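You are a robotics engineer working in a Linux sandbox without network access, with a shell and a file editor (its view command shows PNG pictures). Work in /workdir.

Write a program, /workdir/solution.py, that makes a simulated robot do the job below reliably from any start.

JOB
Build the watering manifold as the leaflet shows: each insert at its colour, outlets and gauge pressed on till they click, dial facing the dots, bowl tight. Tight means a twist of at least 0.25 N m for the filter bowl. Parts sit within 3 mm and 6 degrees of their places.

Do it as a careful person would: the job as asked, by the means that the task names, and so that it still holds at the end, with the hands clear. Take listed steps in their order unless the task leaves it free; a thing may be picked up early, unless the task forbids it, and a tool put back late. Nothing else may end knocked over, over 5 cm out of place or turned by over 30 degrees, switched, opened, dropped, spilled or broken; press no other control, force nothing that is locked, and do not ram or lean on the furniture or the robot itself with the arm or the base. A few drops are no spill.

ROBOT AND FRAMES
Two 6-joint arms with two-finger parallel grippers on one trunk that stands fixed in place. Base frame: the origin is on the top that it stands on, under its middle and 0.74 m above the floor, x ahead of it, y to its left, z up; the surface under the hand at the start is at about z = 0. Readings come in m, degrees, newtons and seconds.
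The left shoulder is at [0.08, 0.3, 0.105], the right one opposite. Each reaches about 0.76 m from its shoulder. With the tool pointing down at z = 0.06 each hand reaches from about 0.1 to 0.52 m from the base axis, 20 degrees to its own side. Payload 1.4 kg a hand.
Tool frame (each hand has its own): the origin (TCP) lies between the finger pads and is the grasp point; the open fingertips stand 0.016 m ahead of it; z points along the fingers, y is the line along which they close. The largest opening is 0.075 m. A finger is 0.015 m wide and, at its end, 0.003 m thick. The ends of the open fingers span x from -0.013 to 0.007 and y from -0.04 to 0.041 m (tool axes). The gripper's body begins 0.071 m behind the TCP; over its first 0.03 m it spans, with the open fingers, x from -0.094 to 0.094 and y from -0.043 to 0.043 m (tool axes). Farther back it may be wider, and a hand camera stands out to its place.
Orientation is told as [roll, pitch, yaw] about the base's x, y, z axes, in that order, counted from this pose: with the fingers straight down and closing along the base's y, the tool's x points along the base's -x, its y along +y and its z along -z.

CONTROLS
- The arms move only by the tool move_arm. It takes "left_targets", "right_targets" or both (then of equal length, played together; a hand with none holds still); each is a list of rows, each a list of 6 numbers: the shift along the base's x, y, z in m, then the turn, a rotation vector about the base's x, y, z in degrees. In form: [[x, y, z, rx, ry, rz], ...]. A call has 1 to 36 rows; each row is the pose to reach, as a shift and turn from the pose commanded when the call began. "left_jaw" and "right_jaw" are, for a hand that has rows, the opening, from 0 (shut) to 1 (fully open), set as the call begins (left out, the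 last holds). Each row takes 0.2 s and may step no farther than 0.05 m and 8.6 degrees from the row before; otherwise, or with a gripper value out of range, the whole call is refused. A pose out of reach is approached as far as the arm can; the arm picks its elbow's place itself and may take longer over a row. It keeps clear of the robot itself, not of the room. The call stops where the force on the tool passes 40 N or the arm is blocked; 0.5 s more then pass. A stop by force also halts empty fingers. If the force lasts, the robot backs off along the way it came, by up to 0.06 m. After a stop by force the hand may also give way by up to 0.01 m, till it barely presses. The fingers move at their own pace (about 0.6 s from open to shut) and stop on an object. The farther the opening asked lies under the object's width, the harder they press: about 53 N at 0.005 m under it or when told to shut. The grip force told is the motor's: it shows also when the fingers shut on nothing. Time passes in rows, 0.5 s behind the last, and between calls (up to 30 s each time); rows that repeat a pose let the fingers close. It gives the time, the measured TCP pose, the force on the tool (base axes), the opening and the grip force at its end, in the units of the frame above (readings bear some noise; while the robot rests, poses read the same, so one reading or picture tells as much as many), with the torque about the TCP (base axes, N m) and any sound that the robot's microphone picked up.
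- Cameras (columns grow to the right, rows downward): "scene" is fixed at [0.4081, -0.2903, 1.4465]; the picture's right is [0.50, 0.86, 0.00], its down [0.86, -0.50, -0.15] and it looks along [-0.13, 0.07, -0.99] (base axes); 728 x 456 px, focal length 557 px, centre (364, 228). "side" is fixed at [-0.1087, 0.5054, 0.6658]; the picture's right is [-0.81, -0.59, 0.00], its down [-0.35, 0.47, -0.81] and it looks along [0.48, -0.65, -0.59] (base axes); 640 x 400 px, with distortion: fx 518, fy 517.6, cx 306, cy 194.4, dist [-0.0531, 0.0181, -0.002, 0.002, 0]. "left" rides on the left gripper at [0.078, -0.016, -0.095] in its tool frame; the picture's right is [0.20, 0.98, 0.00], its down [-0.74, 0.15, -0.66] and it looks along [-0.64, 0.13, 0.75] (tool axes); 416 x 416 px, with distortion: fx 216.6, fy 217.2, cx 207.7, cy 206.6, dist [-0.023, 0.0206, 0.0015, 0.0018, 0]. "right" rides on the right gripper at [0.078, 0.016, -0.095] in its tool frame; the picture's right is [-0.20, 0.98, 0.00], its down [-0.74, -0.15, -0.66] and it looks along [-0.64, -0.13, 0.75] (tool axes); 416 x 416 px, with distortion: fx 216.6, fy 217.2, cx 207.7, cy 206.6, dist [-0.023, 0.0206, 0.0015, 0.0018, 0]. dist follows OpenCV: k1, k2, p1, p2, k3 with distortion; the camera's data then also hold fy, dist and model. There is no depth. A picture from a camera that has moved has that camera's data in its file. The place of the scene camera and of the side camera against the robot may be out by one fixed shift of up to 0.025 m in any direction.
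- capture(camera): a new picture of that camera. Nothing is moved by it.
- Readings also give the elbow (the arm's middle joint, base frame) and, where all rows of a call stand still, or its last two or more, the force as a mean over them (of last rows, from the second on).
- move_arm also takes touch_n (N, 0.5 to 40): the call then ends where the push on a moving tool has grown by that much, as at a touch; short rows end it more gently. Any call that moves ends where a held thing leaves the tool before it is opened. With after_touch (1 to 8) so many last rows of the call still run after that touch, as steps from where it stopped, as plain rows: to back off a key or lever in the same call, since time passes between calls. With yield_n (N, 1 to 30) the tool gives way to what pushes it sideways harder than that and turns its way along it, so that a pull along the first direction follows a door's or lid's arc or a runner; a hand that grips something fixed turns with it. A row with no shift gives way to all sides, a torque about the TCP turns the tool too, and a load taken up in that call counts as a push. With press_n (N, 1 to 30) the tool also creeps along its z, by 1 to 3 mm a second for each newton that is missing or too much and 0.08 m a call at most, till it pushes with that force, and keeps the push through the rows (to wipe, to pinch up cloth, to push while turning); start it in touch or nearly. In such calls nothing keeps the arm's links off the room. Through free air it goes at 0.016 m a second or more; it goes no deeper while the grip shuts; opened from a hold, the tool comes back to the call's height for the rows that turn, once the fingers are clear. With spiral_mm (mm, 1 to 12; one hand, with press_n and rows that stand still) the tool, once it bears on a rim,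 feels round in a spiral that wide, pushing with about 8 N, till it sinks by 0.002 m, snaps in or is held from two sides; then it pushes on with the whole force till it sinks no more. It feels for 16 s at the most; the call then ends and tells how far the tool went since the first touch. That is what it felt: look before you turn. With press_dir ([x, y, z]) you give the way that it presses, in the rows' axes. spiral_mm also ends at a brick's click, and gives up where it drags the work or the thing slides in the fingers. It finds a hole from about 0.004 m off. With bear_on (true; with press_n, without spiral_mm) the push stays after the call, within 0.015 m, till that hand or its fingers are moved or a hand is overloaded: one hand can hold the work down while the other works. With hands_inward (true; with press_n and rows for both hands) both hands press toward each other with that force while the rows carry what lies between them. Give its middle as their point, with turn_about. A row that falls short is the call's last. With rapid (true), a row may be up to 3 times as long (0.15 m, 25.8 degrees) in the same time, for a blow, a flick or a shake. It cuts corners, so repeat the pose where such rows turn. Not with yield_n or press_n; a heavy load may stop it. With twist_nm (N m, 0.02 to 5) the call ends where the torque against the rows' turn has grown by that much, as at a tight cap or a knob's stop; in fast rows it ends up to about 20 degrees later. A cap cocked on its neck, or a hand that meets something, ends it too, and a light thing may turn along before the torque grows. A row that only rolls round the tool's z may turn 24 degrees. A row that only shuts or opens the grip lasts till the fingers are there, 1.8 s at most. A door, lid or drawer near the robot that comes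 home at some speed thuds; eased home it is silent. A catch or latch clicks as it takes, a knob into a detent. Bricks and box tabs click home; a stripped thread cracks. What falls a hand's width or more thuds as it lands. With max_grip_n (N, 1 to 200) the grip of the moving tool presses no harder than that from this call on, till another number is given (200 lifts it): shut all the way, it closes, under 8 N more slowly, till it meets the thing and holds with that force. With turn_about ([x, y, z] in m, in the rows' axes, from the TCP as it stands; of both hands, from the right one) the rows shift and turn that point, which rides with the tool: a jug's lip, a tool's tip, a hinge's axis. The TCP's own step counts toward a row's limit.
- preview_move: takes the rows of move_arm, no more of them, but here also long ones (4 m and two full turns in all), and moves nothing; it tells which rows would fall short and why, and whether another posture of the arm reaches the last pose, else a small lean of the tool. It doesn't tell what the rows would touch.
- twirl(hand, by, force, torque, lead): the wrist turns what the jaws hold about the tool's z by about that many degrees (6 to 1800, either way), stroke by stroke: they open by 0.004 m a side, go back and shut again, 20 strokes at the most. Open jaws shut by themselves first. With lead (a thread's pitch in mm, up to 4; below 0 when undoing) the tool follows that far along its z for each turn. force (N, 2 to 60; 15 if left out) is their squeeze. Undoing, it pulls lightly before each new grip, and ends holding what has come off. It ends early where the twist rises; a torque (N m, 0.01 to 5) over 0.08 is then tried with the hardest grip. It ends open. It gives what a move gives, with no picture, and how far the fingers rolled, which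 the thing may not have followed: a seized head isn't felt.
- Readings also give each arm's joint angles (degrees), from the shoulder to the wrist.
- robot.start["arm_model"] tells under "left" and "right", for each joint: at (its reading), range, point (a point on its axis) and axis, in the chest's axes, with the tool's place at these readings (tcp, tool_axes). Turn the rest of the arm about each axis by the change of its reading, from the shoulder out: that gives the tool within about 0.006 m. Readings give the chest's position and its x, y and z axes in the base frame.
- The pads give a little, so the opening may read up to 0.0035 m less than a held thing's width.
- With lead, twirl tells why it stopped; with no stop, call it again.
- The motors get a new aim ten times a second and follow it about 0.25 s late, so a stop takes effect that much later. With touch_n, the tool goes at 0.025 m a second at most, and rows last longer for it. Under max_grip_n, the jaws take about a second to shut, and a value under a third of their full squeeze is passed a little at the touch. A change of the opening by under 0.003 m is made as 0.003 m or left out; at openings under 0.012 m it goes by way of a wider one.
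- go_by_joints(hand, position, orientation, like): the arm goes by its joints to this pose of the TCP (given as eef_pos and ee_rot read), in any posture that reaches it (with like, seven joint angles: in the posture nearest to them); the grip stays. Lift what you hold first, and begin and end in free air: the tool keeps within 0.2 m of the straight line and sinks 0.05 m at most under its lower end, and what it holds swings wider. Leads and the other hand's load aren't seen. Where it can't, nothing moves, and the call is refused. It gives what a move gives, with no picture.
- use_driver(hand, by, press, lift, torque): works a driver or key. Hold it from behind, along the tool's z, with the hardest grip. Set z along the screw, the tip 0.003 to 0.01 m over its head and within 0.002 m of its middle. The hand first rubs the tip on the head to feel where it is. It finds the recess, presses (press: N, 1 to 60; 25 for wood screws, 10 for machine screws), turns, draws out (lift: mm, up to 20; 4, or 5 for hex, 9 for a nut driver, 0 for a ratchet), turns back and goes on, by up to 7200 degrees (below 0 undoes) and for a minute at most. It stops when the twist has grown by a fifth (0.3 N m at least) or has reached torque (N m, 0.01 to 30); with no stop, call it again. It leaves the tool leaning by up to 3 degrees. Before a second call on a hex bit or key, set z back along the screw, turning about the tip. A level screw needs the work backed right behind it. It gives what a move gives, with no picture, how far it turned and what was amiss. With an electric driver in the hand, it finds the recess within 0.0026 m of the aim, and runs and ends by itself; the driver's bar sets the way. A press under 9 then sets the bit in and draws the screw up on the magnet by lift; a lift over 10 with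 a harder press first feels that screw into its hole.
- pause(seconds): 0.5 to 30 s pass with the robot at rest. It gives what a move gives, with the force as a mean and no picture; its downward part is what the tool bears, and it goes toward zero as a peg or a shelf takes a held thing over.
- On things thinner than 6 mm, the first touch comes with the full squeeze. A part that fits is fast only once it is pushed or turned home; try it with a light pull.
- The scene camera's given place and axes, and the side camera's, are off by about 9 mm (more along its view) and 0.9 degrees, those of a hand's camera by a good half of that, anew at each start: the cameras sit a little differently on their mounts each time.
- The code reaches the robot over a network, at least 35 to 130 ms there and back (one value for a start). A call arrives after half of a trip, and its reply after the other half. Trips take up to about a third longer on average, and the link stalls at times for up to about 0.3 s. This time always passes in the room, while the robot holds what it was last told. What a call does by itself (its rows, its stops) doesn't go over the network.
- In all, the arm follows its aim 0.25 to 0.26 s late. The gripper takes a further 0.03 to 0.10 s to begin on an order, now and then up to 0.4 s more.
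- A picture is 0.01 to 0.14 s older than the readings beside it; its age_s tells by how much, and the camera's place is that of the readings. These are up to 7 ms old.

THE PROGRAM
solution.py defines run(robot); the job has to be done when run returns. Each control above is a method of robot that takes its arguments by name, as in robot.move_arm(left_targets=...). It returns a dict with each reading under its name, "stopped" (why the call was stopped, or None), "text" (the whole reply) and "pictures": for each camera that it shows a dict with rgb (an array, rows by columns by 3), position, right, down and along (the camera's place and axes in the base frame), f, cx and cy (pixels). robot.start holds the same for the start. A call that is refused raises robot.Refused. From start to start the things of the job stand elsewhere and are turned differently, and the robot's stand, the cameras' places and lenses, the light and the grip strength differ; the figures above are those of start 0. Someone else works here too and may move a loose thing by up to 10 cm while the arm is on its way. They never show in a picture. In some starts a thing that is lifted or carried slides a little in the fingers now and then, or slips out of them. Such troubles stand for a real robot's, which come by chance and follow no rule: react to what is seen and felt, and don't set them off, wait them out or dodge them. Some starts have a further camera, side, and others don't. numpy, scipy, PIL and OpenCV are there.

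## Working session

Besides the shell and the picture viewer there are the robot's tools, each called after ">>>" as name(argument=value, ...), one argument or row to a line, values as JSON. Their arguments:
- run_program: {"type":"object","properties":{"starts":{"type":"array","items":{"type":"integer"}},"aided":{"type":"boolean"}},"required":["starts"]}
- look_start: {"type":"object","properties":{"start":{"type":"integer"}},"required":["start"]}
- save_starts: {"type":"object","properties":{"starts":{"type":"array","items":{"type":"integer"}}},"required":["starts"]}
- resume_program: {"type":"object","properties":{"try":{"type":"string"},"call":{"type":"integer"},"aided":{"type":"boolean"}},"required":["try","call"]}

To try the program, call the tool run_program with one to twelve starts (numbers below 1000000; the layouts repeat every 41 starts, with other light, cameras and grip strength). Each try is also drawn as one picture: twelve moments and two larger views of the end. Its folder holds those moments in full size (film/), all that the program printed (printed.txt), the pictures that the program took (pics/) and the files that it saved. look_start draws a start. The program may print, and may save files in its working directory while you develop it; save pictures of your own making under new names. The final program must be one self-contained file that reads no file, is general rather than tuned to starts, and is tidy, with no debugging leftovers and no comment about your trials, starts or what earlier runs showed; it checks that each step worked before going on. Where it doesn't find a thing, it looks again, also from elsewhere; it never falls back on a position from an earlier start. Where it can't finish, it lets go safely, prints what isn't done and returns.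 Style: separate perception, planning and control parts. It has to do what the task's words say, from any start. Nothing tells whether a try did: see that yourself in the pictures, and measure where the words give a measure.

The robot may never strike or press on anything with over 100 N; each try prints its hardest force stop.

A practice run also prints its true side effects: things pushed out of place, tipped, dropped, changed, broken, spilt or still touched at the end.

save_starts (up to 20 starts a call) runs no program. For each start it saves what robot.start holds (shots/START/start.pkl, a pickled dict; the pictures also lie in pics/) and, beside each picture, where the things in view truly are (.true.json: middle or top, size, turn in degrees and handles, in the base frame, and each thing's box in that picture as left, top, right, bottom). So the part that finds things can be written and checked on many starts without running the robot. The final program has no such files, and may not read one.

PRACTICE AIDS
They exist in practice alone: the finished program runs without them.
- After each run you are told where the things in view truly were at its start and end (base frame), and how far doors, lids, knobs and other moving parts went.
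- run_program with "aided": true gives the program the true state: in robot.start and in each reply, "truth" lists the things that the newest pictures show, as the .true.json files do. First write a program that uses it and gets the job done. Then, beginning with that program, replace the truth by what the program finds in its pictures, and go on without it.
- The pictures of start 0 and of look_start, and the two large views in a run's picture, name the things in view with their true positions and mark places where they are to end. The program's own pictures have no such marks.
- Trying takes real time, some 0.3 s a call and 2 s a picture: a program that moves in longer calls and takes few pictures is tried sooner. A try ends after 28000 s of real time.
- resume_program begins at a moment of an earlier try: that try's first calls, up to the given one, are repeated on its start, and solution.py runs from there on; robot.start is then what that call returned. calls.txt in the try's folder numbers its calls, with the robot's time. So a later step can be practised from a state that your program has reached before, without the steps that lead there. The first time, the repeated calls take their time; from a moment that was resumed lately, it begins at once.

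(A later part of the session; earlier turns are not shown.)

```bash
cd /workdir && sed -n 470,910p src/c_perception.py
```

```text
    GUESS = np.r_[np.zeros(6), 0.2, 1.0, 0.4, 0, 0, 0, 0, -0.6, 0, np.zeros(6)]
    DOUBT = np.r_[3, 3, 3, 4, 4, 4, 0.2, 0.4, 0.3, 10, 10, 1.5, 0.25, 0.35, 0.001, 3.5, 3.5, 6, 0.35, 0.35, 0.35]

    def __init__(self, side, mount):
        self.side, self.base_mount = side, mount
        self.doubt, self.sightings = self.DOUBT.copy(), []
        self.take(self.GUESS)

    def take(self, values):
        self.values = values
        self.foot = nudged(np.eye(4), values[9:15], ARM_BASE[self.side])
        self.mount = nudged(self.base_mount, values[15:])

    def set_mount(self, mount):
        self.base_mount = self.mount = mount
        self.doubt[15:] = 0.8, 0.8, 0.8, 0.3, 0.3, 0.3

    def error(self, joints):
        upper, hand, bend = joints[..., 1] * RAD, joints[..., 1:4].sum(-1) * RAD, joints[..., 4] * RAD
        load = np.stack([np.sin(upper), np.sin(hand) * np.cos(bend), np.sin(bend) * np.cos(hand)], -1)
        return self.values[:6] + load * self.values[6:9] @ np.eye(6)[[1, 3, 4]]

    def tool(self, read):
        return self.foot @ forward(self.side, read + self.error(read))

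    def readings_for(self, tool):
        """The joint readings at which the tool has this pose."""
        joints = solve_joints(self.side, inverse(self.foot) @ tool)
        return joints - self.error(joints - self.error(joints))

    def add(self, read, view, fit, pivot):
        noise = np.linalg.inv(fit.information + spread(30, 10)) + np.linalg.inv(spread(0.45, 0.25))
        weight = np.linalg.cholesky(np.linalg.inv(noise)).T
        self.sightings.append((read, inverse(view.pose) @ fit.pose, pivot, weight))

    def solve(self, board, leading):
        """Fits the unknowns. The leading arm's swing defines the world, so it places the board too."""
        doubt = np.r_[self.doubt, (60, 60, 10) if leading else (1e-3,) * 3]
        if leading:
            doubt[[0, 9, 10]] = 1e-3

        def moved(scaled):
            step = scaled * doubt
            self.take(self.GUESS + step[:-3])
            return board @ flat(*step[-3:])

        def misfit(scaled):
            now = moved(scaled)
            errors = [weight @ gap(now, self.tool(read) @ self.mount @ seen, pivot)
                      for read, seen, pivot, weight in self.sightings]
            return np.concatenate([scaled] + [error / (1 + error @ error / 30) ** 0.25 for error in errors])

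        return moved(least_squares(misfit, np.r_[self.values - self.GUESS, 0, 0, 0] / doubt, xtol=1e-4, ftol=1e-4).x)


def hide_arm(view, side, joints, margin):
    """Hides the grey pixels on an arm's foot, links and hand; margin is in mm."""
    links = link_poses(side, joints)
    foot = ARM_BASE[side] * (1, 1, 0)
    bends = [foot, links[1][:3, 3], links[2][:3, 3], place(links[2], (-60, 0, 60)), links[3][:3, 3], links[4][:3, 3],
             place(links[3], (-70, 0, 74))]
    ball = np.vstack([place(turn(axis, 90), circle(48 + margin, count=8)) for axis in range(3)])
    blocks = [np.vstack([a + ball, b + ball]) for a, b in zip(bends, bends[1:])]
    for pose, low, high in ((shift(*foot), (-38, -102, 0), (38, 102, 20)), (links[-1], (-95, -60, -166), (8, 60, -45)),
                            (links[-1], (-20, -45, -45), (8, 45, 16)), (links[-1], (0, -36, -135), (103, 36, -80))):
        blocks.append(place(pose, corners(np.subtract(low, margin), np.add(high, margin))))
    hide_grey(view, blocks)


def hide_grey(view, blocks):
    covered = np.zeros(view.open.shape, np.uint8)
    for points in blocks:
        if view.in_front(points).all():
            fill_hull(covered, view.project(points), 1)
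    grey = np.max([view.evidence(material) for material in ("dark", "white", "steel", "glass")], axis=0) > -0.5
    view.open[(covered > 0) & (cv2.dilate(grey.astype(np.uint8), np.ones((3, 3), np.uint8)) > 0)] = 0
    view.fresh *= view.open


def hide_robot(view, postures, margin):
    for side, joints in postures.items():
        hide_arm(view, side, joints, margin)
    ring = circle(55 + margin, count=12)
    hide_grey(view, [np.vstack([low + ring, high + ring]) for low, high in zip(MAST, MAST[1:])])


def hide_surroundings(view, board):
    """Leaves out what lies beyond the work area."""
    rows, columns = np.nonzero(view.fresh)
    ground = place(inverse(board), view.on_plane(np.c_[columns, rows], 20))[:, :2]
    view.fresh[rows, columns] = ((ground > WORK_AREA[0]) & (ground < WORK_AREA[1])).all(1)


# ----- Finding the things on the bench. -----

def find_large(view, kind, board):
    """The leaflet behind the board, or the tool case or the hose beside it; None if it isn't seen."""
    shape = SHAPES[kind]
    ahead, reach, yaws, least = {"leaflet": (220, 280, range(-30, 31, 10), 30000), "hose": (0, 620, [0], 8000),
                                 "case": (0, 720, range(0, 180, 10), 20000)}[kind]
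    _, pose = match(view, shape, [board @ flat(0, ahead, yaw) for yaw in yaws], reach, 10)[0]
    score, pose = match(view, shape, [pose @ turn(2, yaw) for yaw in range(-6, 7, 2)], 30, 4)[0]
    if score < least:
        return None
    return Thing(kind, fit_shape([view], shape, pose, spread((10, 10, 0.1), (0.01, 0.01, 3))).pose)


def explain(view, thing, margin):
    """Marks the pixels on and around a known thing that have its colours."""
    if not view.in_front(thing.middle)[0]:
        return
    pad = circle(1.5 + margin * view.focal[0] / length(thing.middle - view.eye), count=8)[:, :2]
    for piece in visible_pieces(thing.shape, thing.pose, view.eye):
        if piece.material in MATERIALS:
            covered = np.zeros(view.open.shape, np.uint8)
            fill_hull(covered, (view.project(place(thing.pose, piece.points))[:, None] + pad).reshape(-1, 2), 1)
            alike = np.max([view.evidence(name) for name in LOOKALIKES.get(piece.material, [piece.material])], axis=0)
            view.fresh[(covered > 0) & (cv2.dilate((alike > -0.3).astype(np.uint8), np.ones((2, 2))) > 0)] = 0
    if thing.kind == "leaflet":
        view.hide(thing.middle + 0.97 * (thing.points - thing.middle), 0)


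LOOKALIKES = {"glass": ("glass", "white", "steel"), "steel": ("steel", "white", "glass", "dark"),
              "white": ("white", "steel"), "brass": ("brass", "yellow", "orange"), "paint": ("paint", "green"),
              "dark": ("dark", "steel"), "orange": ("orange", "red", "brass"), "red": ("red", "orange")}

# For each kind: the materials that give it away, the size of their patch, and the agreement that it needs.
TELLTALES = {
    "strip": (("wood",), 70, 1.0), "holder": (("wood",), 45, 1.0), "rest": (("wood",), 36, 1.0),
    "bowl": (("blue",), 50, 1.5), "ring": (("red",), 70, 1.2), "screen": (("orange",), 24, 0.8),
    "gauge": (("steel", "white"), 36, 0.6), "outlet": (("glass", "dark"), 28, 0.5),
    **{colour: ((colour,), 14, 1.0) for colour in COLOURS},
}


def blobs(view, kind, area, count):
    """The likeliest points, just over the bench, for a thing of this kind."""
    materials, size, _ = TELLTALES[kind]
    (x0, y0), (x1, y1) = area
    grid = np.dstack(np.meshgrid(np.arange(x0, x1, size / 6), np.arange(y0, y1, size / 6), 18))
    evidence = np.max([view.evidence(material) for material in materials], axis=0)
    strength = sample(np.maximum(evidence, -0.5) * view.fresh, view.project(grid), 0)
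    strength = strength * ((grid - view.eye) @ view.pose[:3, 2] > 40)
    strength = cv2.GaussianBlur(strength, (0, 0), 1.8) - cv2.GaussianBlur(np.maximum(strength, 0), (0, 0), 6)
    peaks = (strength >= cv2.dilate(strength, np.ones((9, 9), np.uint8))) & (strength > 0.15)
    return grid[peaks][np.argsort(-strength[peaks])[:count]]


@functools.lru_cache(maxsize=None)
def stances(kind):
    """The ways in which a thing rests on a level top, each with how likely it is."""
    if kind not in PARTS or kind == "ring":
        return [(turn(2, yaw), 1) for yaw in range(0, {"strip": 180, "holder": 90}.get(kind, 1), 6)]
    yaws, tall = range(0, 360, 20), 2 * SHAPES[kind].middle[2]
    ways = [(turn(2, yaw), 1) for yaw in (yaws if kind == "gauge" else [0])]
    ways += [(lying(kind, 0, 0, yaw, 0, flip), 0.8 if kind in COLOURS else 1)
             for yaw in yaws for flip in range(1 + (kind == "gauge"))]
    if kind in (*COLOURS, "bowl"):
        ways.append((shift(z=tall) @ turn(0, 180), 0.5))
    if kind in COLOURS:
        ways += [(shift(z=3) @ turn(2, yaw) @ turn(1, 40), 0.6) for yaw in range(0, 360, 30)]
    return ways


def tops_under(point, things, margin):
    """The heights of the flat wooden tops that lie under a point, and of the bench if it shows there."""
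    tops, bare = [], True
    for thing in things:
        if thing.kind in ("board", "strip", "holder"):
            solid = thing.solids[0]
            outside = (np.abs(place(inverse(solid.pose), point)) - solid.half)[:2].max()
            tops += [2 * solid.half[2]] * int(outside < margin)
            bare &= outside > -margin
    return tops + [0.0] * int(bare)


def sockets(kind, things):
    """The points at which a part's foot stands in the thing that is made for it."""
    points = []
    for thing in things:
        if thing.kind == "strip" and kind in COLOURS:
            points += [place(thing.pose, (x, 0, STRIP_FLOOR)) for x in STRIP_HOLES]
        if thing.kind == "holder" and kind == "gauge":
            points.append(place(thing.pose, (0, 0, HOLDER_FLOOR)))
    return points


def rests_on_wood(view, point):
    """Whether the ring's wooden rest shows in the middle of a ring near the point."""
    return sample(view.evidence("wood"), view.project(point + np.vstack([circle(4), circle(9)]))).mean() > 0


@dataclass
class Sighting:
    thing: Thing
    score: float


def sight_thing(view, kind, point, things):
    """Readings of a thing of this kind that shows near the point: one for each stance, the best first."""
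    size = length(np.ptp(SHAPES[kind].points, axis=0))
    pixel = length(view.eye - point) / view.focal[0]
    cell, reach = max(size / 36, 0.7 * pixel), 6 + size / (3 if kind == "strip" else 4)
    levels = [(z, False) for z in tops_under(point, things, 30)] if kind in PARTS else [(0.0, False)]
    if kind == "ring" and rests_on_wood(view, point):
        levels = [(RING_REST, False)]
    holes = [hole for hole in sockets(kind, things) if length((hole - point)[:2]) < 45]
    levels += [(hole[2], True) for hole in holes[:1]]
    best = {}
    for z, sunk in levels:
        shape = Thing(kind, np.eye(4), sunk).shape
        ways = [(shift(z=z) @ pose, likely) for pose, likely in stances(kind) if not sunk or lean(pose) < 1]
        middles = [place(pose, shape.middle) for pose, _ in ways]
        poses = [shift(*view.on_plane(view.project([point]), middle[2])[0] - middle) @ pose
                 for middle, (pose, _) in zip(middles, ways)]
        for (score, pose), (_, likely) in zip(match(view, shape, poses, reach, cell, False), ways):
            thing, stance = Thing(kind, pose, sunk), (z, sunk, round(lean(pose)))
            if sunk:
                fits = min(length(hole - pose[:3, 3]) for hole in holes) < 3 + 1.5 * pixel
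            else:
                fits = kind not in PARTS or z in (RING_REST, *tops_under(thing.middle, things, pixel))
            score *= (likely * (1.1 if sunk or z == RING_REST else 0.85 if z else 1)) ** min(pixel / 2, 1)
            if fits and score > (best[stance].score if stance in best else 0):
                best[stance] = Sighting(thing, score)
    sightings = sorted(best.values(), key=lambda seen: -seen.score)
    sightings = [seen for seen in sightings[:4 if pixel < SHARP else 1] if seen.score > 0.5 * sightings[0].score]
    for thing in (seen.thing for seen in sightings if len(stances(kind)) > 1):
        turned = [nudged(thing.pose, (0, 0, 0, 0, 0, yaw), thing.middle) for yaw in (0, -3, 3, -6, 6, -9, 9)]
        thing.pose = match(view, thing.shape, turned, 2 * cell, cell)[0][1]
    return sightings


def sight_again(view, thing):
    """A reading of a thing in about the pose that it was known to have."""
    score, pose = match(view, thing.shape, [thing.pose], 8, 1)[0]
    return Sighting(Thing(thing.kind, pose, thing.sunk), score)


def is_there(view, thing):
    quality, share = agreement(view, thing.shape, thing.pose)
    return share > 0.5 and quality > TELLTALES[thing.kind][2]


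def find_things(view, wanted, known, area, close):
    """Finds up to so many things of each wanted kind, the plainest first, and marks them in the view.

    In a close picture it is the edges that choose among the readings of a thing, and that bear it out.
    """
    found, missing = [], dict(wanted)
    recalled = [sight_again(view, thing) for thing in known if close and thing.kind in wanted and not thing.mounted
                and thing.grain < SHARP and view.sees(thing.middle)[0]]
    for _ in range(2):
        groups = [sight_thing(view, kind, point, known)
                  for kind, count in missing.items() if count > 0 for point in blobs(view, kind, area, count + 2)]
        groups = sorted(filter(None, groups), key=lambda group: -group[0].score) + [[seen] for seen in recalled]
        for first, *others in ([seen.thing for seen in group] for group in groups):
            if missing[first.kind] <= 0:
                continue
            others += [seen.thing for seen in recalled if seen.thing.kind == first.kind and seen.thing is not first
                       and length(view.project(seen.thing.middle) - view.project(first.middle)) < 15]
            rivals = [Thing(thing.kind, thing.pose, thing.sunk, grain=length(thing.middle - view.eye) / view.focal[0])
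                      for thing in (first, *others) if is_there(view, thing) and stands_out(view, thing.shape, thing.pose)]
            rivals = [thing for thing in rivals if not close or thing.grain < SHARP and refine(view, thing)]
            if rivals:
                found.append(max(rivals, key=lambda thing: thing.share + 0.05 * (thing is rivals[0]) - 0.1 * is_propped(thing)))
                missing[first.kind] -= 1
                explain(view, found[-1], 1.5)
    return found


SHARP = 1.6     # mm to a pixel
RESTING, PROPPED = spread((6, 6, 0.3), (0.2, 0.2, 8)), spread(6, 12)


def is_propped(thing):
    """Whether it neither stands nor lies flat."""
    heights = np.abs(thing.pose[2, 1:3] if thing.kind == "gauge" else thing.pose[2, 2:3])
    return bool(((heights > 0.09) & (heights < 0.995)).any())


def ribs_uppermost(view, pose):
    """A bowl's pose, turned end for end if its ribs show at the end that was taken for its smooth mouth."""
    angles = (heading(place(inverse(pose), view.eye)) + np.linspace(-55, 55, 45)) * RAD
    ribbing = []
    for heights in (np.arange(9.0, 17), np.arange(61.0, 69)):
        points = np.dstack(np.broadcast_arrays(25 * np.cos(angles), 25 * np.sin(angles), heights[:, None]))
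        pixels = view.project(place(pose, points))
        shown = sample(view.open, pixels, 0).min(0) > 0.99
        bends = np.abs(np.diff(np.log(sample(view.rgb, pixels).mean((0, 2)) + 10), 2))
        ribbing.append(np.r_[bends[shown[2:] & shown[:-2]], 0].mean())
    trace("   ribs", ribbing[0], ribbing[1])  #DBG
    return pose if ribbing[1] > ribbing[0] else pose @ shift(z=77) @ turn(0, 180)


def facing(view, pose):
    """How squarely the camera looks at a gauge's dial (1) or at its back (-1)."""
    return -unit(place(inverse(pose), view.eye) - (0, 0, 45))[1]


def dial_as_seen(view, pose):
    """A gauge's pose, turned about if the face that shows is printed but was taken for the back, or the reverse."""
    side = np.sign(facing(view, pose))
    across, up = np.meshgrid(*[np.arange(-20, 20.1, 0.8)] * 2)
    pixels = view.project(place(pose, np.dstack(np.broadcast_arrays(across, -10 * side, 45 + up))))
    brightness = cv2.GaussianBlur(np.log(sample(view.rgb, pixels).mean(2) + 10), (0, 0), 1)
    inner = (np.hypot(across, up) < 13) & (sample(view.open, pixels, 0) > 0.99)
    printing = np.r_[np.abs(brightness - cv2.GaussianBlur(brightness, (0, 0), 2))[inner], 0].mean()
    trace("   dial", facing(view, pose), printing)  #DBG
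    return pose if (printing > 0.015) == (side > 0) else pose @ turn(2, 180)


def fit_resting(views, shape, pose):
    """Fits a thing as it rests level or, if that is plainly better, as it is propped on something."""
    level = fit_shape(views, shape, pose, RESTING, reaches=(4, 3, 2, 2))
    if level.share > 0.8:
        return level
    propped = fit_shape(views, shape, level.pose, PROPPED, reaches=(5, 4, 3, 2, 2))
    return propped if propped.share > level.share + 0.12 and propped.share > 0.6 else level


def refine(view, thing):
    """Fits a thing to the edges of a close picture. False if they don't bear it out."""
    pose = fit_shape([view], thing.shape, thing.pose, RESTING, reaches=(4, 3, 2)).pose
    if thing.kind == "bowl":
        pose = ribs_uppermost(view, pose)
    if thing.kind == "gauge" and abs(facing(view, pose)) > 0.4:
        pose = dial_as_seen(view, pose)
    fit = fit_resting([view], thing.shape, pose) if thing.kind in PARTS else fit_shape([view], thing.shape, pose, RESTING)
    trace("   refine", thing.kind, thing.middle, "lean", lean(thing.pose).round(), lean(fit.pose).round(), thing.sunk, fit.support, fit.share)  #DBG
    thing.pose, thing.share = fit.pose, fit.share
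    return fit.share > 0.45 and fit.support > 12


def refit(view, shape, pose, prior, starts):
    """Fits a thing that is expected at the pose. If that fit is poor, it tries the steps from there.

    Even then the thing stays where it was expected in all that the picture doesn't tell.
    """
    fit = fit_shape([view], shape, pose, prior, reaches=(5, 3, 2, 2))
    if fit.share < 0.7:
        others = [fit_shape([view], shape, nudged(pose, step, place(pose, shape.middle)), prior, reaches=(5, 3, 2))
                  for step in starts]
        other = max(others, key=lambda candidate: candidate.support)
        other = fit_shape([view], shape, other.pose, prior / 9, reaches=(2, 2, 2), expected=pose)
        fit = other if other.support > 1.2 * fit.support + 4 else fit
    return fit


def sight_load(view, kind, tool, hold):
    """Where a part is between the fingers, in which it may have slid or tipped."""
    steps = itertools.product((-5, 0, 5), (-4, 0, 4, 8), (-14, 0, 14))
    starts = [np.r_[tool[:3, :3] @ (x, 0, z), tool[:3, 1] * tip] for x, z, tip in steps]
    return refit(view, SHAPES[kind], tool @ hold, spread((1.2, 0.4, 1.2), (1, 2, 1), tool), starts)


class World:
    """What is known to be on the bench. A part that is in a hand is not in it."""

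    def __init__(self, board):
        self.things = [Thing("board", board)]
        self.overview = None
        self.phantoms = []          # what the overview seemed to show, but close pictures didn't

    @property
    def board(self):
        return self.things[0].pose

    def loose(self, kind):
        return [thing for thing in self.things if thing.kind == kind and not thing.mounted]

    def mounted(self):
        """The points of each mounted part, in the board's frame."""
        return [place(inverse(self.board), thing.points) for thing in self.things if thing.mounted]

    def solids(self, without=None):
        return [solid for thing in self.things if thing is not without for solid in thing.solids]

    def forget(self, thing):
        self.things = [other for other in self.things if other is not thing]

    def move(self, pose):
        for thing in self.things:
            thing.pose = pose @ thing.pose

    def survey(self, view):
        """Takes in a picture of the whole bench."""
        explain(view, self.things[0], 1)
        for kind in LARGE:
            thing = find_large(view, kind, self.board)
            if thing is not None:
                self.things = [other for other in self.things if other.kind != kind] + [thing]
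                explain(view, thing, 8)
        for thing in self.phantoms:
            explain(view, thing, 3)
        self.observe(view, place(self.board, (50, 50, 0)), 620, close=False)
        for kind in TELLTALES:
            for surplus in self.loose(kind)[:-max(self.missing(kind), 1)]:
                self.forget(surplus)
        self.overview = view

    def missing(self, kind):
        """How many things of a kind are loose, here or in a hand."""
        return PARTS.get(kind, 1) - sum(thing.mounted and thing.kind == kind for thing in self.things)

    def observe(self, view, centre, reach, close=True):
        """Takes in what a picture shows within reach of the centre."""
        area, margin = (centre[:2] - reach, centre[:2] + reach), 5 if close else 2
        hide_surroundings(view, self.board)
        for thing in self.things:
            if thing.mounted or thing.kind not in TELLTALES:
                explain(view, thing, margin)
        self.things = [thing for thing in self.things if not self.has_gone(view, thing)]
        for thing in self.things:
            if close and view.sees(thing.points).mean() < 0.5 and length(thing.middle - centre) > 30:
                explain(view, thing, margin)
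        for kinds in (("strip", "holder"), (*PARTS, "rest")):
            for thing in find_things(view, {kind: self.missing(kind) for kind in kinds}, self.things, area, close):
                self.merge(thing)
            for thing in self.things:
                if thing.kind in kinds:
                    explain(view, thing, margin)

    def has_gone(self, view, thing):
        """Whether the picture plainly shows that a loose thing is not where it was."""
        if thing.mounted or thing.kind not in TELLTALES or not view.sees(thing.middle)[0]:
            return False
        pixel = length(thing.middle - view.eye) / view.focal[0]
        sight = np.linspace(thing.middle, view.eye, 60)[1:]
        if pixel > 1.5 * thing.grain + 1 or Room(self.solids(thing)).gaps(sight).min() < 5:
            return False
        _, pose = match(view, thing.shape, [thing.pose], 4 + 4 * max(pixel, thing.grain), max(pixel, 1))[0]
        return agreement(view, thing.shape, thing.pose)[1] > 0.7 and not is_there(view, Thing(thing.kind, pose, thing.sunk))

    def merge(self, thing):
        """Adds a sighting, unless a sharper one of the same thing is known."""
        apart = {old: length((old.middle - thing.middle)[:2]) for old in self.loose(thing.kind)}
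        if not any(old.grain < 0.6 * thing.grain and way < 5 * thing.grain for old, way in apart.items()):
            self.things = [old for old in self.things if apart.get(old, np.inf) > 22] + [thing]
```

```bash
cd /workdir && cat src/d_planning.py
```

```text
# ======================================================================================
# Planning
# ======================================================================================

# ----- The room that the robot takes. -----

def lattice(low, high, spacing):
    """Points on the faces of a box."""
    lines = [np.linspace(a, b, int(np.ceil((b - a) / spacing)) + 1) for a, b in zip(low, high)]
    points = np.array(list(itertools.product(*lines)))
    return points[(np.isclose(points, low) | np.isclose(points, high)).any(1)]


@functools.lru_cache(maxsize=None)
def hand_points(side, narrowest, widest):
    """Points of the hand in the tool frame, for a range of openings, and a margin for each."""
    points = []
    for z in (16, 13, 9, 4, -2, -9, -17, -26, -38, -51, -64):
        back = max(-7 - (FINGER_TIP - z) * 88 / 67, -95)
        outer = widest / 2 + np.interp(-z, -FINGER_Z, FINGER_THICK)
        for x in np.linspace(back, 7, int((7 - back) / (4.5 + (FINGER_TIP - z) / 8)) + 2):
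            points += [(x, sign * y, z) for sign in (-1, 1) for y in {narrowest / 2, widest / 2, outer}]
    aside = 16 if side == "right" else -16
    camera = [(x, aside + y, z) for x, z in ((86, -86), (101, -108), (90, -125), (62, -102), (35, -115))
              for y in (-18, 0, 18)]
    points = np.vstack([points, lattice((-92, -45, -130), (4, 45, -71), 20), camera])
    return points, 1 + 6 * np.minimum((FINGER_TIP - points[:, 2]) / 90, 1)


def limb_points(links):
    """Centres of balls of LIMB_RADIUS that hold the forearm, the wrist and the motor that juts from it."""
    elbow, crank = links[2][:3, 3], place(links[2], (-60, 0, 60))
    wrist = place(links[3], [(0, 0, 74), (-40, 0, 74), (-80, 0, 62), (-80, 0, 86)])
    return np.vstack([elbow, np.linspace(crank, links[3][:3, 3], 4), wrist, place(links[5], (0, 0, 30))])


LIMB_RADIUS = 42.0


def to_segment(points, start, end):
    line = end - start
    return length(points - start - np.outer(np.clip((points - start) @ line / (line @ line), 0, 1), line))


def fixed_solids(board):
    """The walls, the arms' feet and the mast between them."""
    solids = [Solid(shift(*point), np.array([radius, radius, 45.0]), True)
              for point, radius in zip(MAST, (55, 40, 40, 40, 40, 40, 40, 90, 90))]
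    solids += [Solid(board @ shift(*(WORK_AREA[1] + 130) * side), np.array([*(2000 - 1900 * side), 2000.0]))
               for side in np.eye(2)]
    for x, y, _ in ARM_BASE.values():
        solids += [Solid(shift(x, y, 10), np.array([42.0, 105, 12])),
                   Solid(shift(x, y, 70), np.array([58.0, 58, 70]), True)]
    return solids


def arm_solids(side, joints):
    links = link_poses(side, joints)
    balls = np.vstack([np.linspace(links[1][:3, 3], links[2][:3, 3], 4), limb_points(links)])
    return [Solid(shift(*ball), np.full(3, LIMB_RADIUS + 12), True) for ball in balls] + [
        Solid(links[-1] @ shift(-44, 0, -57), np.array([62.0, 70, 83])),
        Solid(links[-1] @ shift(60, 0, -105), np.array([55.0, 45, 35]))]


def clearances(arm, room, joints, hand):
    """Height of the hand over the bench, and the gaps of hand and arm to the room and to itself."""
    links = arm.calibration.foot @ link_poses(arm.side, joints + arm.calibration.error(joints))
    local, margins = hand
    points, limbs = place(links[-1], local), limb_points(links)
    own = min(to_segment(points, links[1][:3, 3], links[2][:3, 3]).min(), to_segment(points, *limbs[[1, 4]]).min())
    gaps = np.r_[room.gaps(points, margins), room.gaps(limbs, LIMB_RADIUS), own - LIMB_RADIUS]
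    return min((points[:, 2] - margins).min(), limbs[:, 2].min() - LIMB_RADIUS), gaps


# ----- Routes through free air. -----

def raised(arm, joints, hand, height):
    """Joints that hold the hand's lowest point at the height, straight up if the arm can."""
    tool = arm.calibration.tool(joints)
    if place(tool, hand[0])[:, 2].min() >= height:
        return joints
    outward = unit((tool[:3, 3] - ARM_BASE[arm.side]) * (1, 1, 0))
    for tilt, back in sorted(itertools.product(range(0, 61, 5), range(0, 151, 25)), key=lambda way: way[0] + way[1] / 2):
        pose = nudged(tool, np.r_[-back * outward, tilt * np.cross(outward, UP)])
        option = arm.joints_for(shift(z=height - place(pose, hand[0])[:, 2].min()) @ pose)
        if joint_margin(option) > 1:
            return option
    return joints


def is_free(arm, room, path, hand, wanted):
    """Whether the path keeps the wanted gap, or near its ends the gap that it has there."""
    steps = [path[0]]
    for start, end in zip(path, path[1:]):
        count = int(np.abs((end - start) * (1, 1, 1, 0.6, 0.5, 0.3)).max() / 2.5) + 1
        steps += list(np.linspace(start, end, count + 1)[1:])
    run = np.r_[0, np.cumsum(np.abs(np.diff(steps, axis=0)).max(1))]

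    def least(joints):
        height, gaps = clearances(arm, room, joints, hand)
        return min(height, gaps.min())

    needed = np.minimum(wanted, np.minimum(least(steps[0]) + run / 2, least(steps[-1]) + (run[-1] - run) / 2) - 3)
    order = np.random.default_rng(0).permutation(len(steps))
    return all(least(steps[k]) >= needed[k] for k in order)


def plan_route(arm, room, goal, hand, cruise=95.0):
    """Joint waypoints from where the arm is to the goal: up, across and down. None if there is none."""
    start, random = arm.joints, np.random.default_rng(0)
    for wanted in (18, 8):
        for height in cruise + np.array([0, 35, 70, 120, 180]):
            first, last = raised(arm, start, hand, height), raised(arm, goal, hand, height)
            path = [start, first, raised(arm, (first + last) / 2, hand, height), last, goal]
            if is_free(arm, room, path, hand, wanted):
                return path[1:]
        for scatter in np.linspace(5, 40, 120):
            first, last = (raised(arm, end, hand, random.uniform(0, cruise + 60)) for end in (start, goal))
            middle = np.clip((first + last) / 2 + random.normal(size=6) * scatter, JOINT_LOW + 3, JOINT_HIGH - 3)
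            path = [start, first, raised(arm, middle, hand, cruise), last, goal]
            if is_free(arm, room, path, hand, wanted):
                return path[1:]
    return None


# ----- Places to look from and to wait at. -----

def stretch(joints):
    """A cost for an elbow that is nearly straight, where the arm sways and is hard to steer."""
    return np.maximum(48 - joints[..., 2], 0) / 8


def aimed(arm, point, tools, distances):
    """Joints that put the point into the open part of the picture, and the lines of sight."""
    mount = arm.calibration.mount
    sights = tools[:, :3, :3] @ mount[:3, :3] @ unit(np.array([0.03, -0.36, 1]))
    tools[:, :3, 3] = point - sights * distances[:, None] - tools[:, :3, :3] @ mount[:3, 3]
    return arm.joints_for(tools), sights


def viewpoints(arm, room, point, hand, distances=(170, 210, 260, 330), slant=0.0, avoid=None):
    """Joint angles that show the point at about the slant from above, the handiest first."""
    radial = heading(point - ARM_BASE[arm.side])
    options = np.array(list(itertools.product(distances, range(-105, 106, 15), range(-65, 36, 10), (-25, 0, 25))))
    tools = np.array([hand_pose(point, radial + yaw, pitch) @ turn(0, roll) for _, yaw, pitch, roll in options])
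    joints, sights = aimed(arm, point, tools, options[:, 0])
    cost = (options[:, 0] / 50 + np.abs(np.arccos(-sights[:, 2]) / RAD - slant) / 12
            + length((joints - arm.joints) / 120) + np.abs(options[:, 3]) / 50 + stretch(joints))
    if avoid is not None:
        cost += 6 * np.exp(-length(sights - unit(point - avoid)) ** 2 / 0.25)
    reachable = np.flatnonzero(joint_margin(joints) > 3)
    for k in reachable[np.argsort(cost[reachable])]:
        height, gaps = clearances(arm, room, joints[k], hand)
        ray = point - np.outer(np.arange(55, options[k, 0], 8), sights[k])
        if height > 45 and gaps.min() > 20 and room.gaps(ray).min() > 6:
            yield joints[k]


def calibration_views(arm, room, board, hand, count=9):
    """Postures that show the board and differ much from one another, in the order of a short tour."""
    random = np.random.default_rng(1)
    points = place(board, random.uniform((-220, -10, 30), (80, -10, 30), (2500, 3)))
    tools = np.array([hand_pose(point, heading(point - ARM_BASE[arm.side]) + random.uniform(-100, 100),
                                random.uniform(-55, 35)) @ turn(0, random.uniform(-30, 30)) for point in points])
    joints, sights = aimed(arm, points, tools, random.uniform(170, 300, len(points)))
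    options = []
    for posture in joints[(joint_margin(joints) > 5) & (stretch(joints) < 1) & (sights[:, 2] < -0.5)]:
        height, gaps = clearances(arm, room, posture, hand)
        if height > 85 and gaps.min() > 20:
            options.append(posture)
    if not options:
        return []
    options, weights = np.array(options), np.array([1.5, 1, 1, 1, 1.5, 0.6])
    plainest = np.argmin(np.abs(options[:, 4:]).sum(1) + np.abs(options[:, 1:4].sum(1) - 165))
    chosen = [options[plainest]]
    while len(chosen) < count:
        chosen.append(options[np.min([length((options - other) * weights) for other in chosen], axis=0).argmax()])
    tour = [chosen.pop(0)]
    while chosen:
        tour.append(chosen.pop(np.argmin(length(np.array(chosen) - tour[-1]))))
    return tour


def folded(swing):
    return np.array([swing, -35.0, 105, 80, 0, 0])


# ----- Where the parts go. -----

@dataclass(eq=False)
class Seat:
    """A part's place on the board, told by the height of its foot."""
    kind: str
    name: str
    x: float
    clear: float            # just over its place
    entered: float          # as deep as it goes without force, or as the hand takes it
    home: float
    tilt: float = 90.0      # the most that the hand may be tilted on it

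    def pose(self, board, height=None):
        return board @ shift(self.x, 0, self.home if height is None else height)

    def holds(self, board, pose):
        """Whether a part at this pose stands in the seat, though perhaps not all the way down."""
        miss = gap(self.pose(board), pose)
        return (length(miss[:2]) < 3 and miss[2] < self.clear - self.home - 1.5 and lean(pose) < 8
                and (self.kind != "gauge" or abs(miss[5]) < 4))


def leaflet_steps():
    ports = list(zip(COLOURS, PORT_X))
    return [*(Seat(colour, f"{colour} insert", x, PORT_TOP, 52, 43) for colour, x in ports),
            *(Seat("outlet", f"outlet at the {colour} dot", x, 71, 43, 42) for colour, x in ports),
            Seat("ring", "seal ring", HEAD_X, NECK_TOP, 58, 42),
            Seat("screen", "filter screen", HEAD_X, NECK_TOP, 43, 42),
            Seat("bowl", "filter bowl", HEAD_X, 115, 55, 48, tilt=6),
            Seat("gauge", "gauge", GAUGE_X, GAUGE_PORT_TOP, 47, 44)]


@dataclass(eq=False)
class Station:
    """A way for a part to rest. Any of the poses will do; the hand comes and goes from rise mm above."""
    poses: np.ndarray
    rise: float = 25.0
    cost: float = 0.0
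    seat: Seat = None


def spins(kind, pose):
    """The poses that look the same as this one."""
    return np.array([pose @ turn(2, angle) for angle in ([0] if kind == "gauge" else range(0, 360, 15))])


def free_spots(world, room, count=7):
    """Points of the bench with bare room around them, spread over where the arms reach well."""
    grid = np.dstack(np.meshgrid(np.arange(90.0, 560, 20), np.arange(-640.0, 400, 20), 0)).reshape(-1, 3)
    reach = np.min([length((grid - base)[:, :2]) for base in ARM_BASE.values()], axis=0)
    local = place(inverse(world.board), grid)[:, :2]
    inside = ((local > WORK_AREA[0] + 80) & (local < WORK_AREA[1] - 80)).all(1)
    grid = grid[inside & (reach > 170) & (reach < 450)]
    free = np.array([room.gaps(point[None] + 10 * UP, enough=110).min() for point in grid])
    view = world.overview
    cluttered = cv2.blur((~view.bare() * view.fresh).astype(np.float32), (25, 25))
    keep = (free > 62) & (sample(cluttered, view.project(grid)) < 0.05)
    grid, merit, spots = grid[keep], free[keep] - 0.05 * length(grid[keep] - world.board[:3, 3]), []
    while len(grid) and len(spots) < count:
        spots.append(grid[merit.argmax()])
        far = length(grid - spots[-1]) > 105
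        grid, merit = grid[far], merit[far]
    return spots


def resting_stations(kind, world, spots, lying_too):
    """Where a part can be put down in order to take it again in another way."""
    stations = []
    for x, y, _ in spots:
        if kind != "gauge":
            stations.append(Station(spins(kind, flat(x, y, 0)), cost=1.5))
        if lying_too and kind not in ("ring", "screen"):
            stations += [Station(spins(kind, lying(kind, x, y, yaw, 0, flip)), cost=2.0)
                         for yaw in range(0, 360, 30) for flip in range(1 + (kind == "gauge"))]
    if kind == "gauge":
        stations += [Station(spins(kind, world.board @ flat(GAUGE_X, 0, yaw, 47)), cost=2.0)
                     for yaw in range(20, 360, 20)]
    return stations


# ----- Grasps, and chains of them that bring a part to its place. -----

@dataclass(eq=False)
class Grasp:
    """hold is the part's pose in the tool frame."""
    hold: np.ndarray
    width: float
    opening: float
    cost: float = 0.0

    @property
    def tilt(self):
        """Of the hand against the part's axis; positive if that raises the camera."""
        return np.arctan2(self.hold[0, 2], -self.hold[2, 2]) / RAD


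TIP, PAD, DEEP, DEEPEST = (1, 12.5), (-1, 10), (-5, 0), (-9, -14)
TILTS = (0, -12, -24, -34, -42, -50, -58, 12, 24, 34, 40, 46, 54, -70, -90, -110, 70, 90, 110)
# For each part: the width that is gripped, where on the part that is, and which spot of the pads goes there.
# The ring is soft, so it is taken by its wall.
GRIPS = {
    **dict.fromkeys(COLOURS, [(17, shift(z=z), pad) for z, pad in ((20, PAD), (21, TIP), (24, TIP))]),
    "outlet": [(30, shift(z=z), pad) for z, pad in ((26, PAD), (30, PAD), (22, DEEP))],
    "ring": [(8.5, shift(0, y, 3), (0, FINGER_TIP)) for y in (-23.7, 23.7)],
    "screen": [(24, shift(z=z), PAD) for z in (56, 42)],
    "bowl": [(49, shift(z=z), pad) for z, pad in ((52, PAD), (50, DEEP), (45, DEEPEST))],
    "gauge": [(20, flat(0, 0, spin, 45), PAD) for spin in (0, 180)]
             + [(44, flat(0, 0, spin, 45), pad) for spin in (90, -90) for pad in (PAD, TIP)],
}


@functools.lru_cache(maxsize=None)
def grasps_for(kind):
    grasps = []
    for rank, (width, spot, (x, z)) in enumerate(GRIPS[kind]):
        for tilt, (slack, extra) in itertools.product((0,) if kind == "ring" else TILTS, ((13, 0), (7, 0.8))):
            tool = spot @ DOWN @ turn(1, tilt) @ shift(-x, 0, -z)
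            grasps.append(Grasp(inverse(tool), width, width + slack, extra + 0.1 * rank))
    return grasps


def between_fingers(hold, meant):
    """Where closing fingers put a part that lay a little off the hold that was meant."""
    middle = place(inverse(meant), (0, 0, 10))
    return nudged(meant, gap(meant, hold, middle) * (1, 0, 1, 0, 1, 0), (0, 0, 10))


@dataclass
class Transfer:
    """One pick and one put, each as the pose of the tool, and the cost of the chain that it begins."""
    arm: object
    grasp: Grasp
    pick: np.ndarray
    put: np.ndarray
    station: Station
    cost: float


def posture_costs(arm, station, grasps):
    """For each grasp and pose of a station: the tool's pose, the joints and how awkward they are."""
    tools = station.poses[None] @ np.array([inverse(grasp.hold) for grasp in grasps])[:, None]
    joints = arm.joints_for(tools)
    margin = np.minimum(joint_margin(joints), joint_margin(arm.joints_for(shift(z=station.rise) @ tools)))
    cost = 1.5 * np.exp(-margin / 4) + np.abs(joints[..., 5]) / 400 + 3 * np.abs(tools[..., 2, 1]) + stretch(joints)
    if station.seat is not None:
        tilts = np.array([[grasp.tilt] for grasp in grasps])
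        cost = cost + np.abs(tilts) / 60 + np.maximum(-tilts - 20, 0) / 25
        cost = np.where(np.abs(tilts) > station.seat.tilt, np.inf, cost)
    possible = (margin > 1.5) & (tools[..., 2, 2] < -0.4) & (np.abs(tools[..., 2, 1]) < 0.5)
    return tools, joints, np.where(possible, cost, np.inf)


def plan_transfer(kind, stations, arms, rooms, give=0.0, held=None):
    """The first transfer of the best chain from the first station to the last, or None.

    The chain is chosen by the cost of its postures; its clearances are then checked, and it
    is chosen anew until all its links have been checked. The hand may overlap things by give.
    If the part is held already, held is the arm and the grasp that the chain begins with.
    """
    grasps = grasps_for(kind) + ([held[1]] if held else [])
    holds = list(itertools.product(range(len(arms)), range(len(grasps))))
    postures = [[posture_costs(arm, station, grasps) for arm in arms] for station in stations]
    costs = np.array([np.concatenate([cost.min(1) for _, _, cost in row]) for row in postures])
    hold_costs = np.array([2 + arms[a].reluctance + grasps[g].cost for a, g in holds])
    rest_costs = np.array([station.cost for station in stations])
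    checked = {}
    if held:
        first = holds.index((arms.index(held[0]), len(grasps) - 1))
        costs[0] = np.inf
        costs[0, first], checked[0, first] = 0, None

    def check(node, hold):
        a, g = holds[hold]
        tools, joints, cost = (table[g] for table in postures[node][a])
        hand = hand_points(arms[a].side, grasps[g].width, grasps[g].opening)
        costs[node, hold], checked[node, hold] = np.inf, None
        for k in np.argsort(cost):
            if cost[k] >= costs[node, hold] - 0.1:
                break
            height, gaps = clearances(arms[a], rooms[a], joints[k], hand)
            total = cost[k] + np.exp(-gaps / 4).sum()
            if height > -0.3 - give / 3 and gaps.min() > -give and total < costs[node, hold]:
                costs[node, hold], checked[node, hold] = total, tools[k]

    while True:
        to_go = np.r_[np.full(len(stations) - 1, np.inf), 0]
        for _ in range(4):
            putting = costs + (to_go + rest_costs)[:, None]
            putting[0] = np.inf
            picking = costs + hold_costs + putting.min(0)
            to_go[:-1] = picking.min(1)[:-1]
        if np.isinf(to_go[0]):
            return None
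        node, links = 0, []
        while node != len(stations) - 1 and len(links) < 10:
            hold = picking[node].argmin()
            links += [(node, hold), (putting[:, hold].argmin(), hold)]
            node = links[-1][0]
        unchecked = [link for link in links if link not in checked]
        if not unchecked:
            a, g = holds[links[0][1]]
            transfer = Transfer(arms[a], grasps[g], checked[links[0]], checked[links[1]], stations[links[1][0]], to_go[0])
            transfer.chain = [(arms[holds[h][0]].side[0], round(grasps[holds[h][1]].tilt), round(lean(stations[n].poses[0]))) for n, h in links[1::2]]  #DBG
            return transfer
        for link in set(unchecked):
            check(*link)


def room_for(arm, arms, world, without=None):
    """What an arm has to keep clear of, with the other arm where it waits."""
    others = [solid for other in arms if other is not arm for solid in arm_solids(other.side, other.waiting)]
    return Room(fixed_solids(world.board) + others + world.solids(without))


def plan_part(part, seat, arms, world, held=None):
    """The next transfer on a part's way to its seat: straight there if that is handy, else by way of the bench."""
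    rooms = [room_for(arm, arms, world, part) for arm in arms]
    first = Station(spins(part.kind, part.pose))
    depth = seat.entered if part.kind == "ring" else seat.home
    last = Station(spins(part.kind, seat.pose(world.board, depth)), seat.clear - depth + 8, seat=seat)
    best = plan_transfer(part.kind, [first, last], arms, rooms, held=held)
    if best is not None and best.cost < 8:
        return best
    spots = free_spots(world, rooms[0])
    for lying_too, give, enough in ((False, 0, 12), (True, 0, np.inf), (True, 2, np.inf)):
        stations = [first, *resting_stations(part.kind, world, spots, lying_too), last]
        best = plan_transfer(part.kind, stations, arms, rooms, give, held)
        if best is not None and best.cost < enough:
            break
    return best
```

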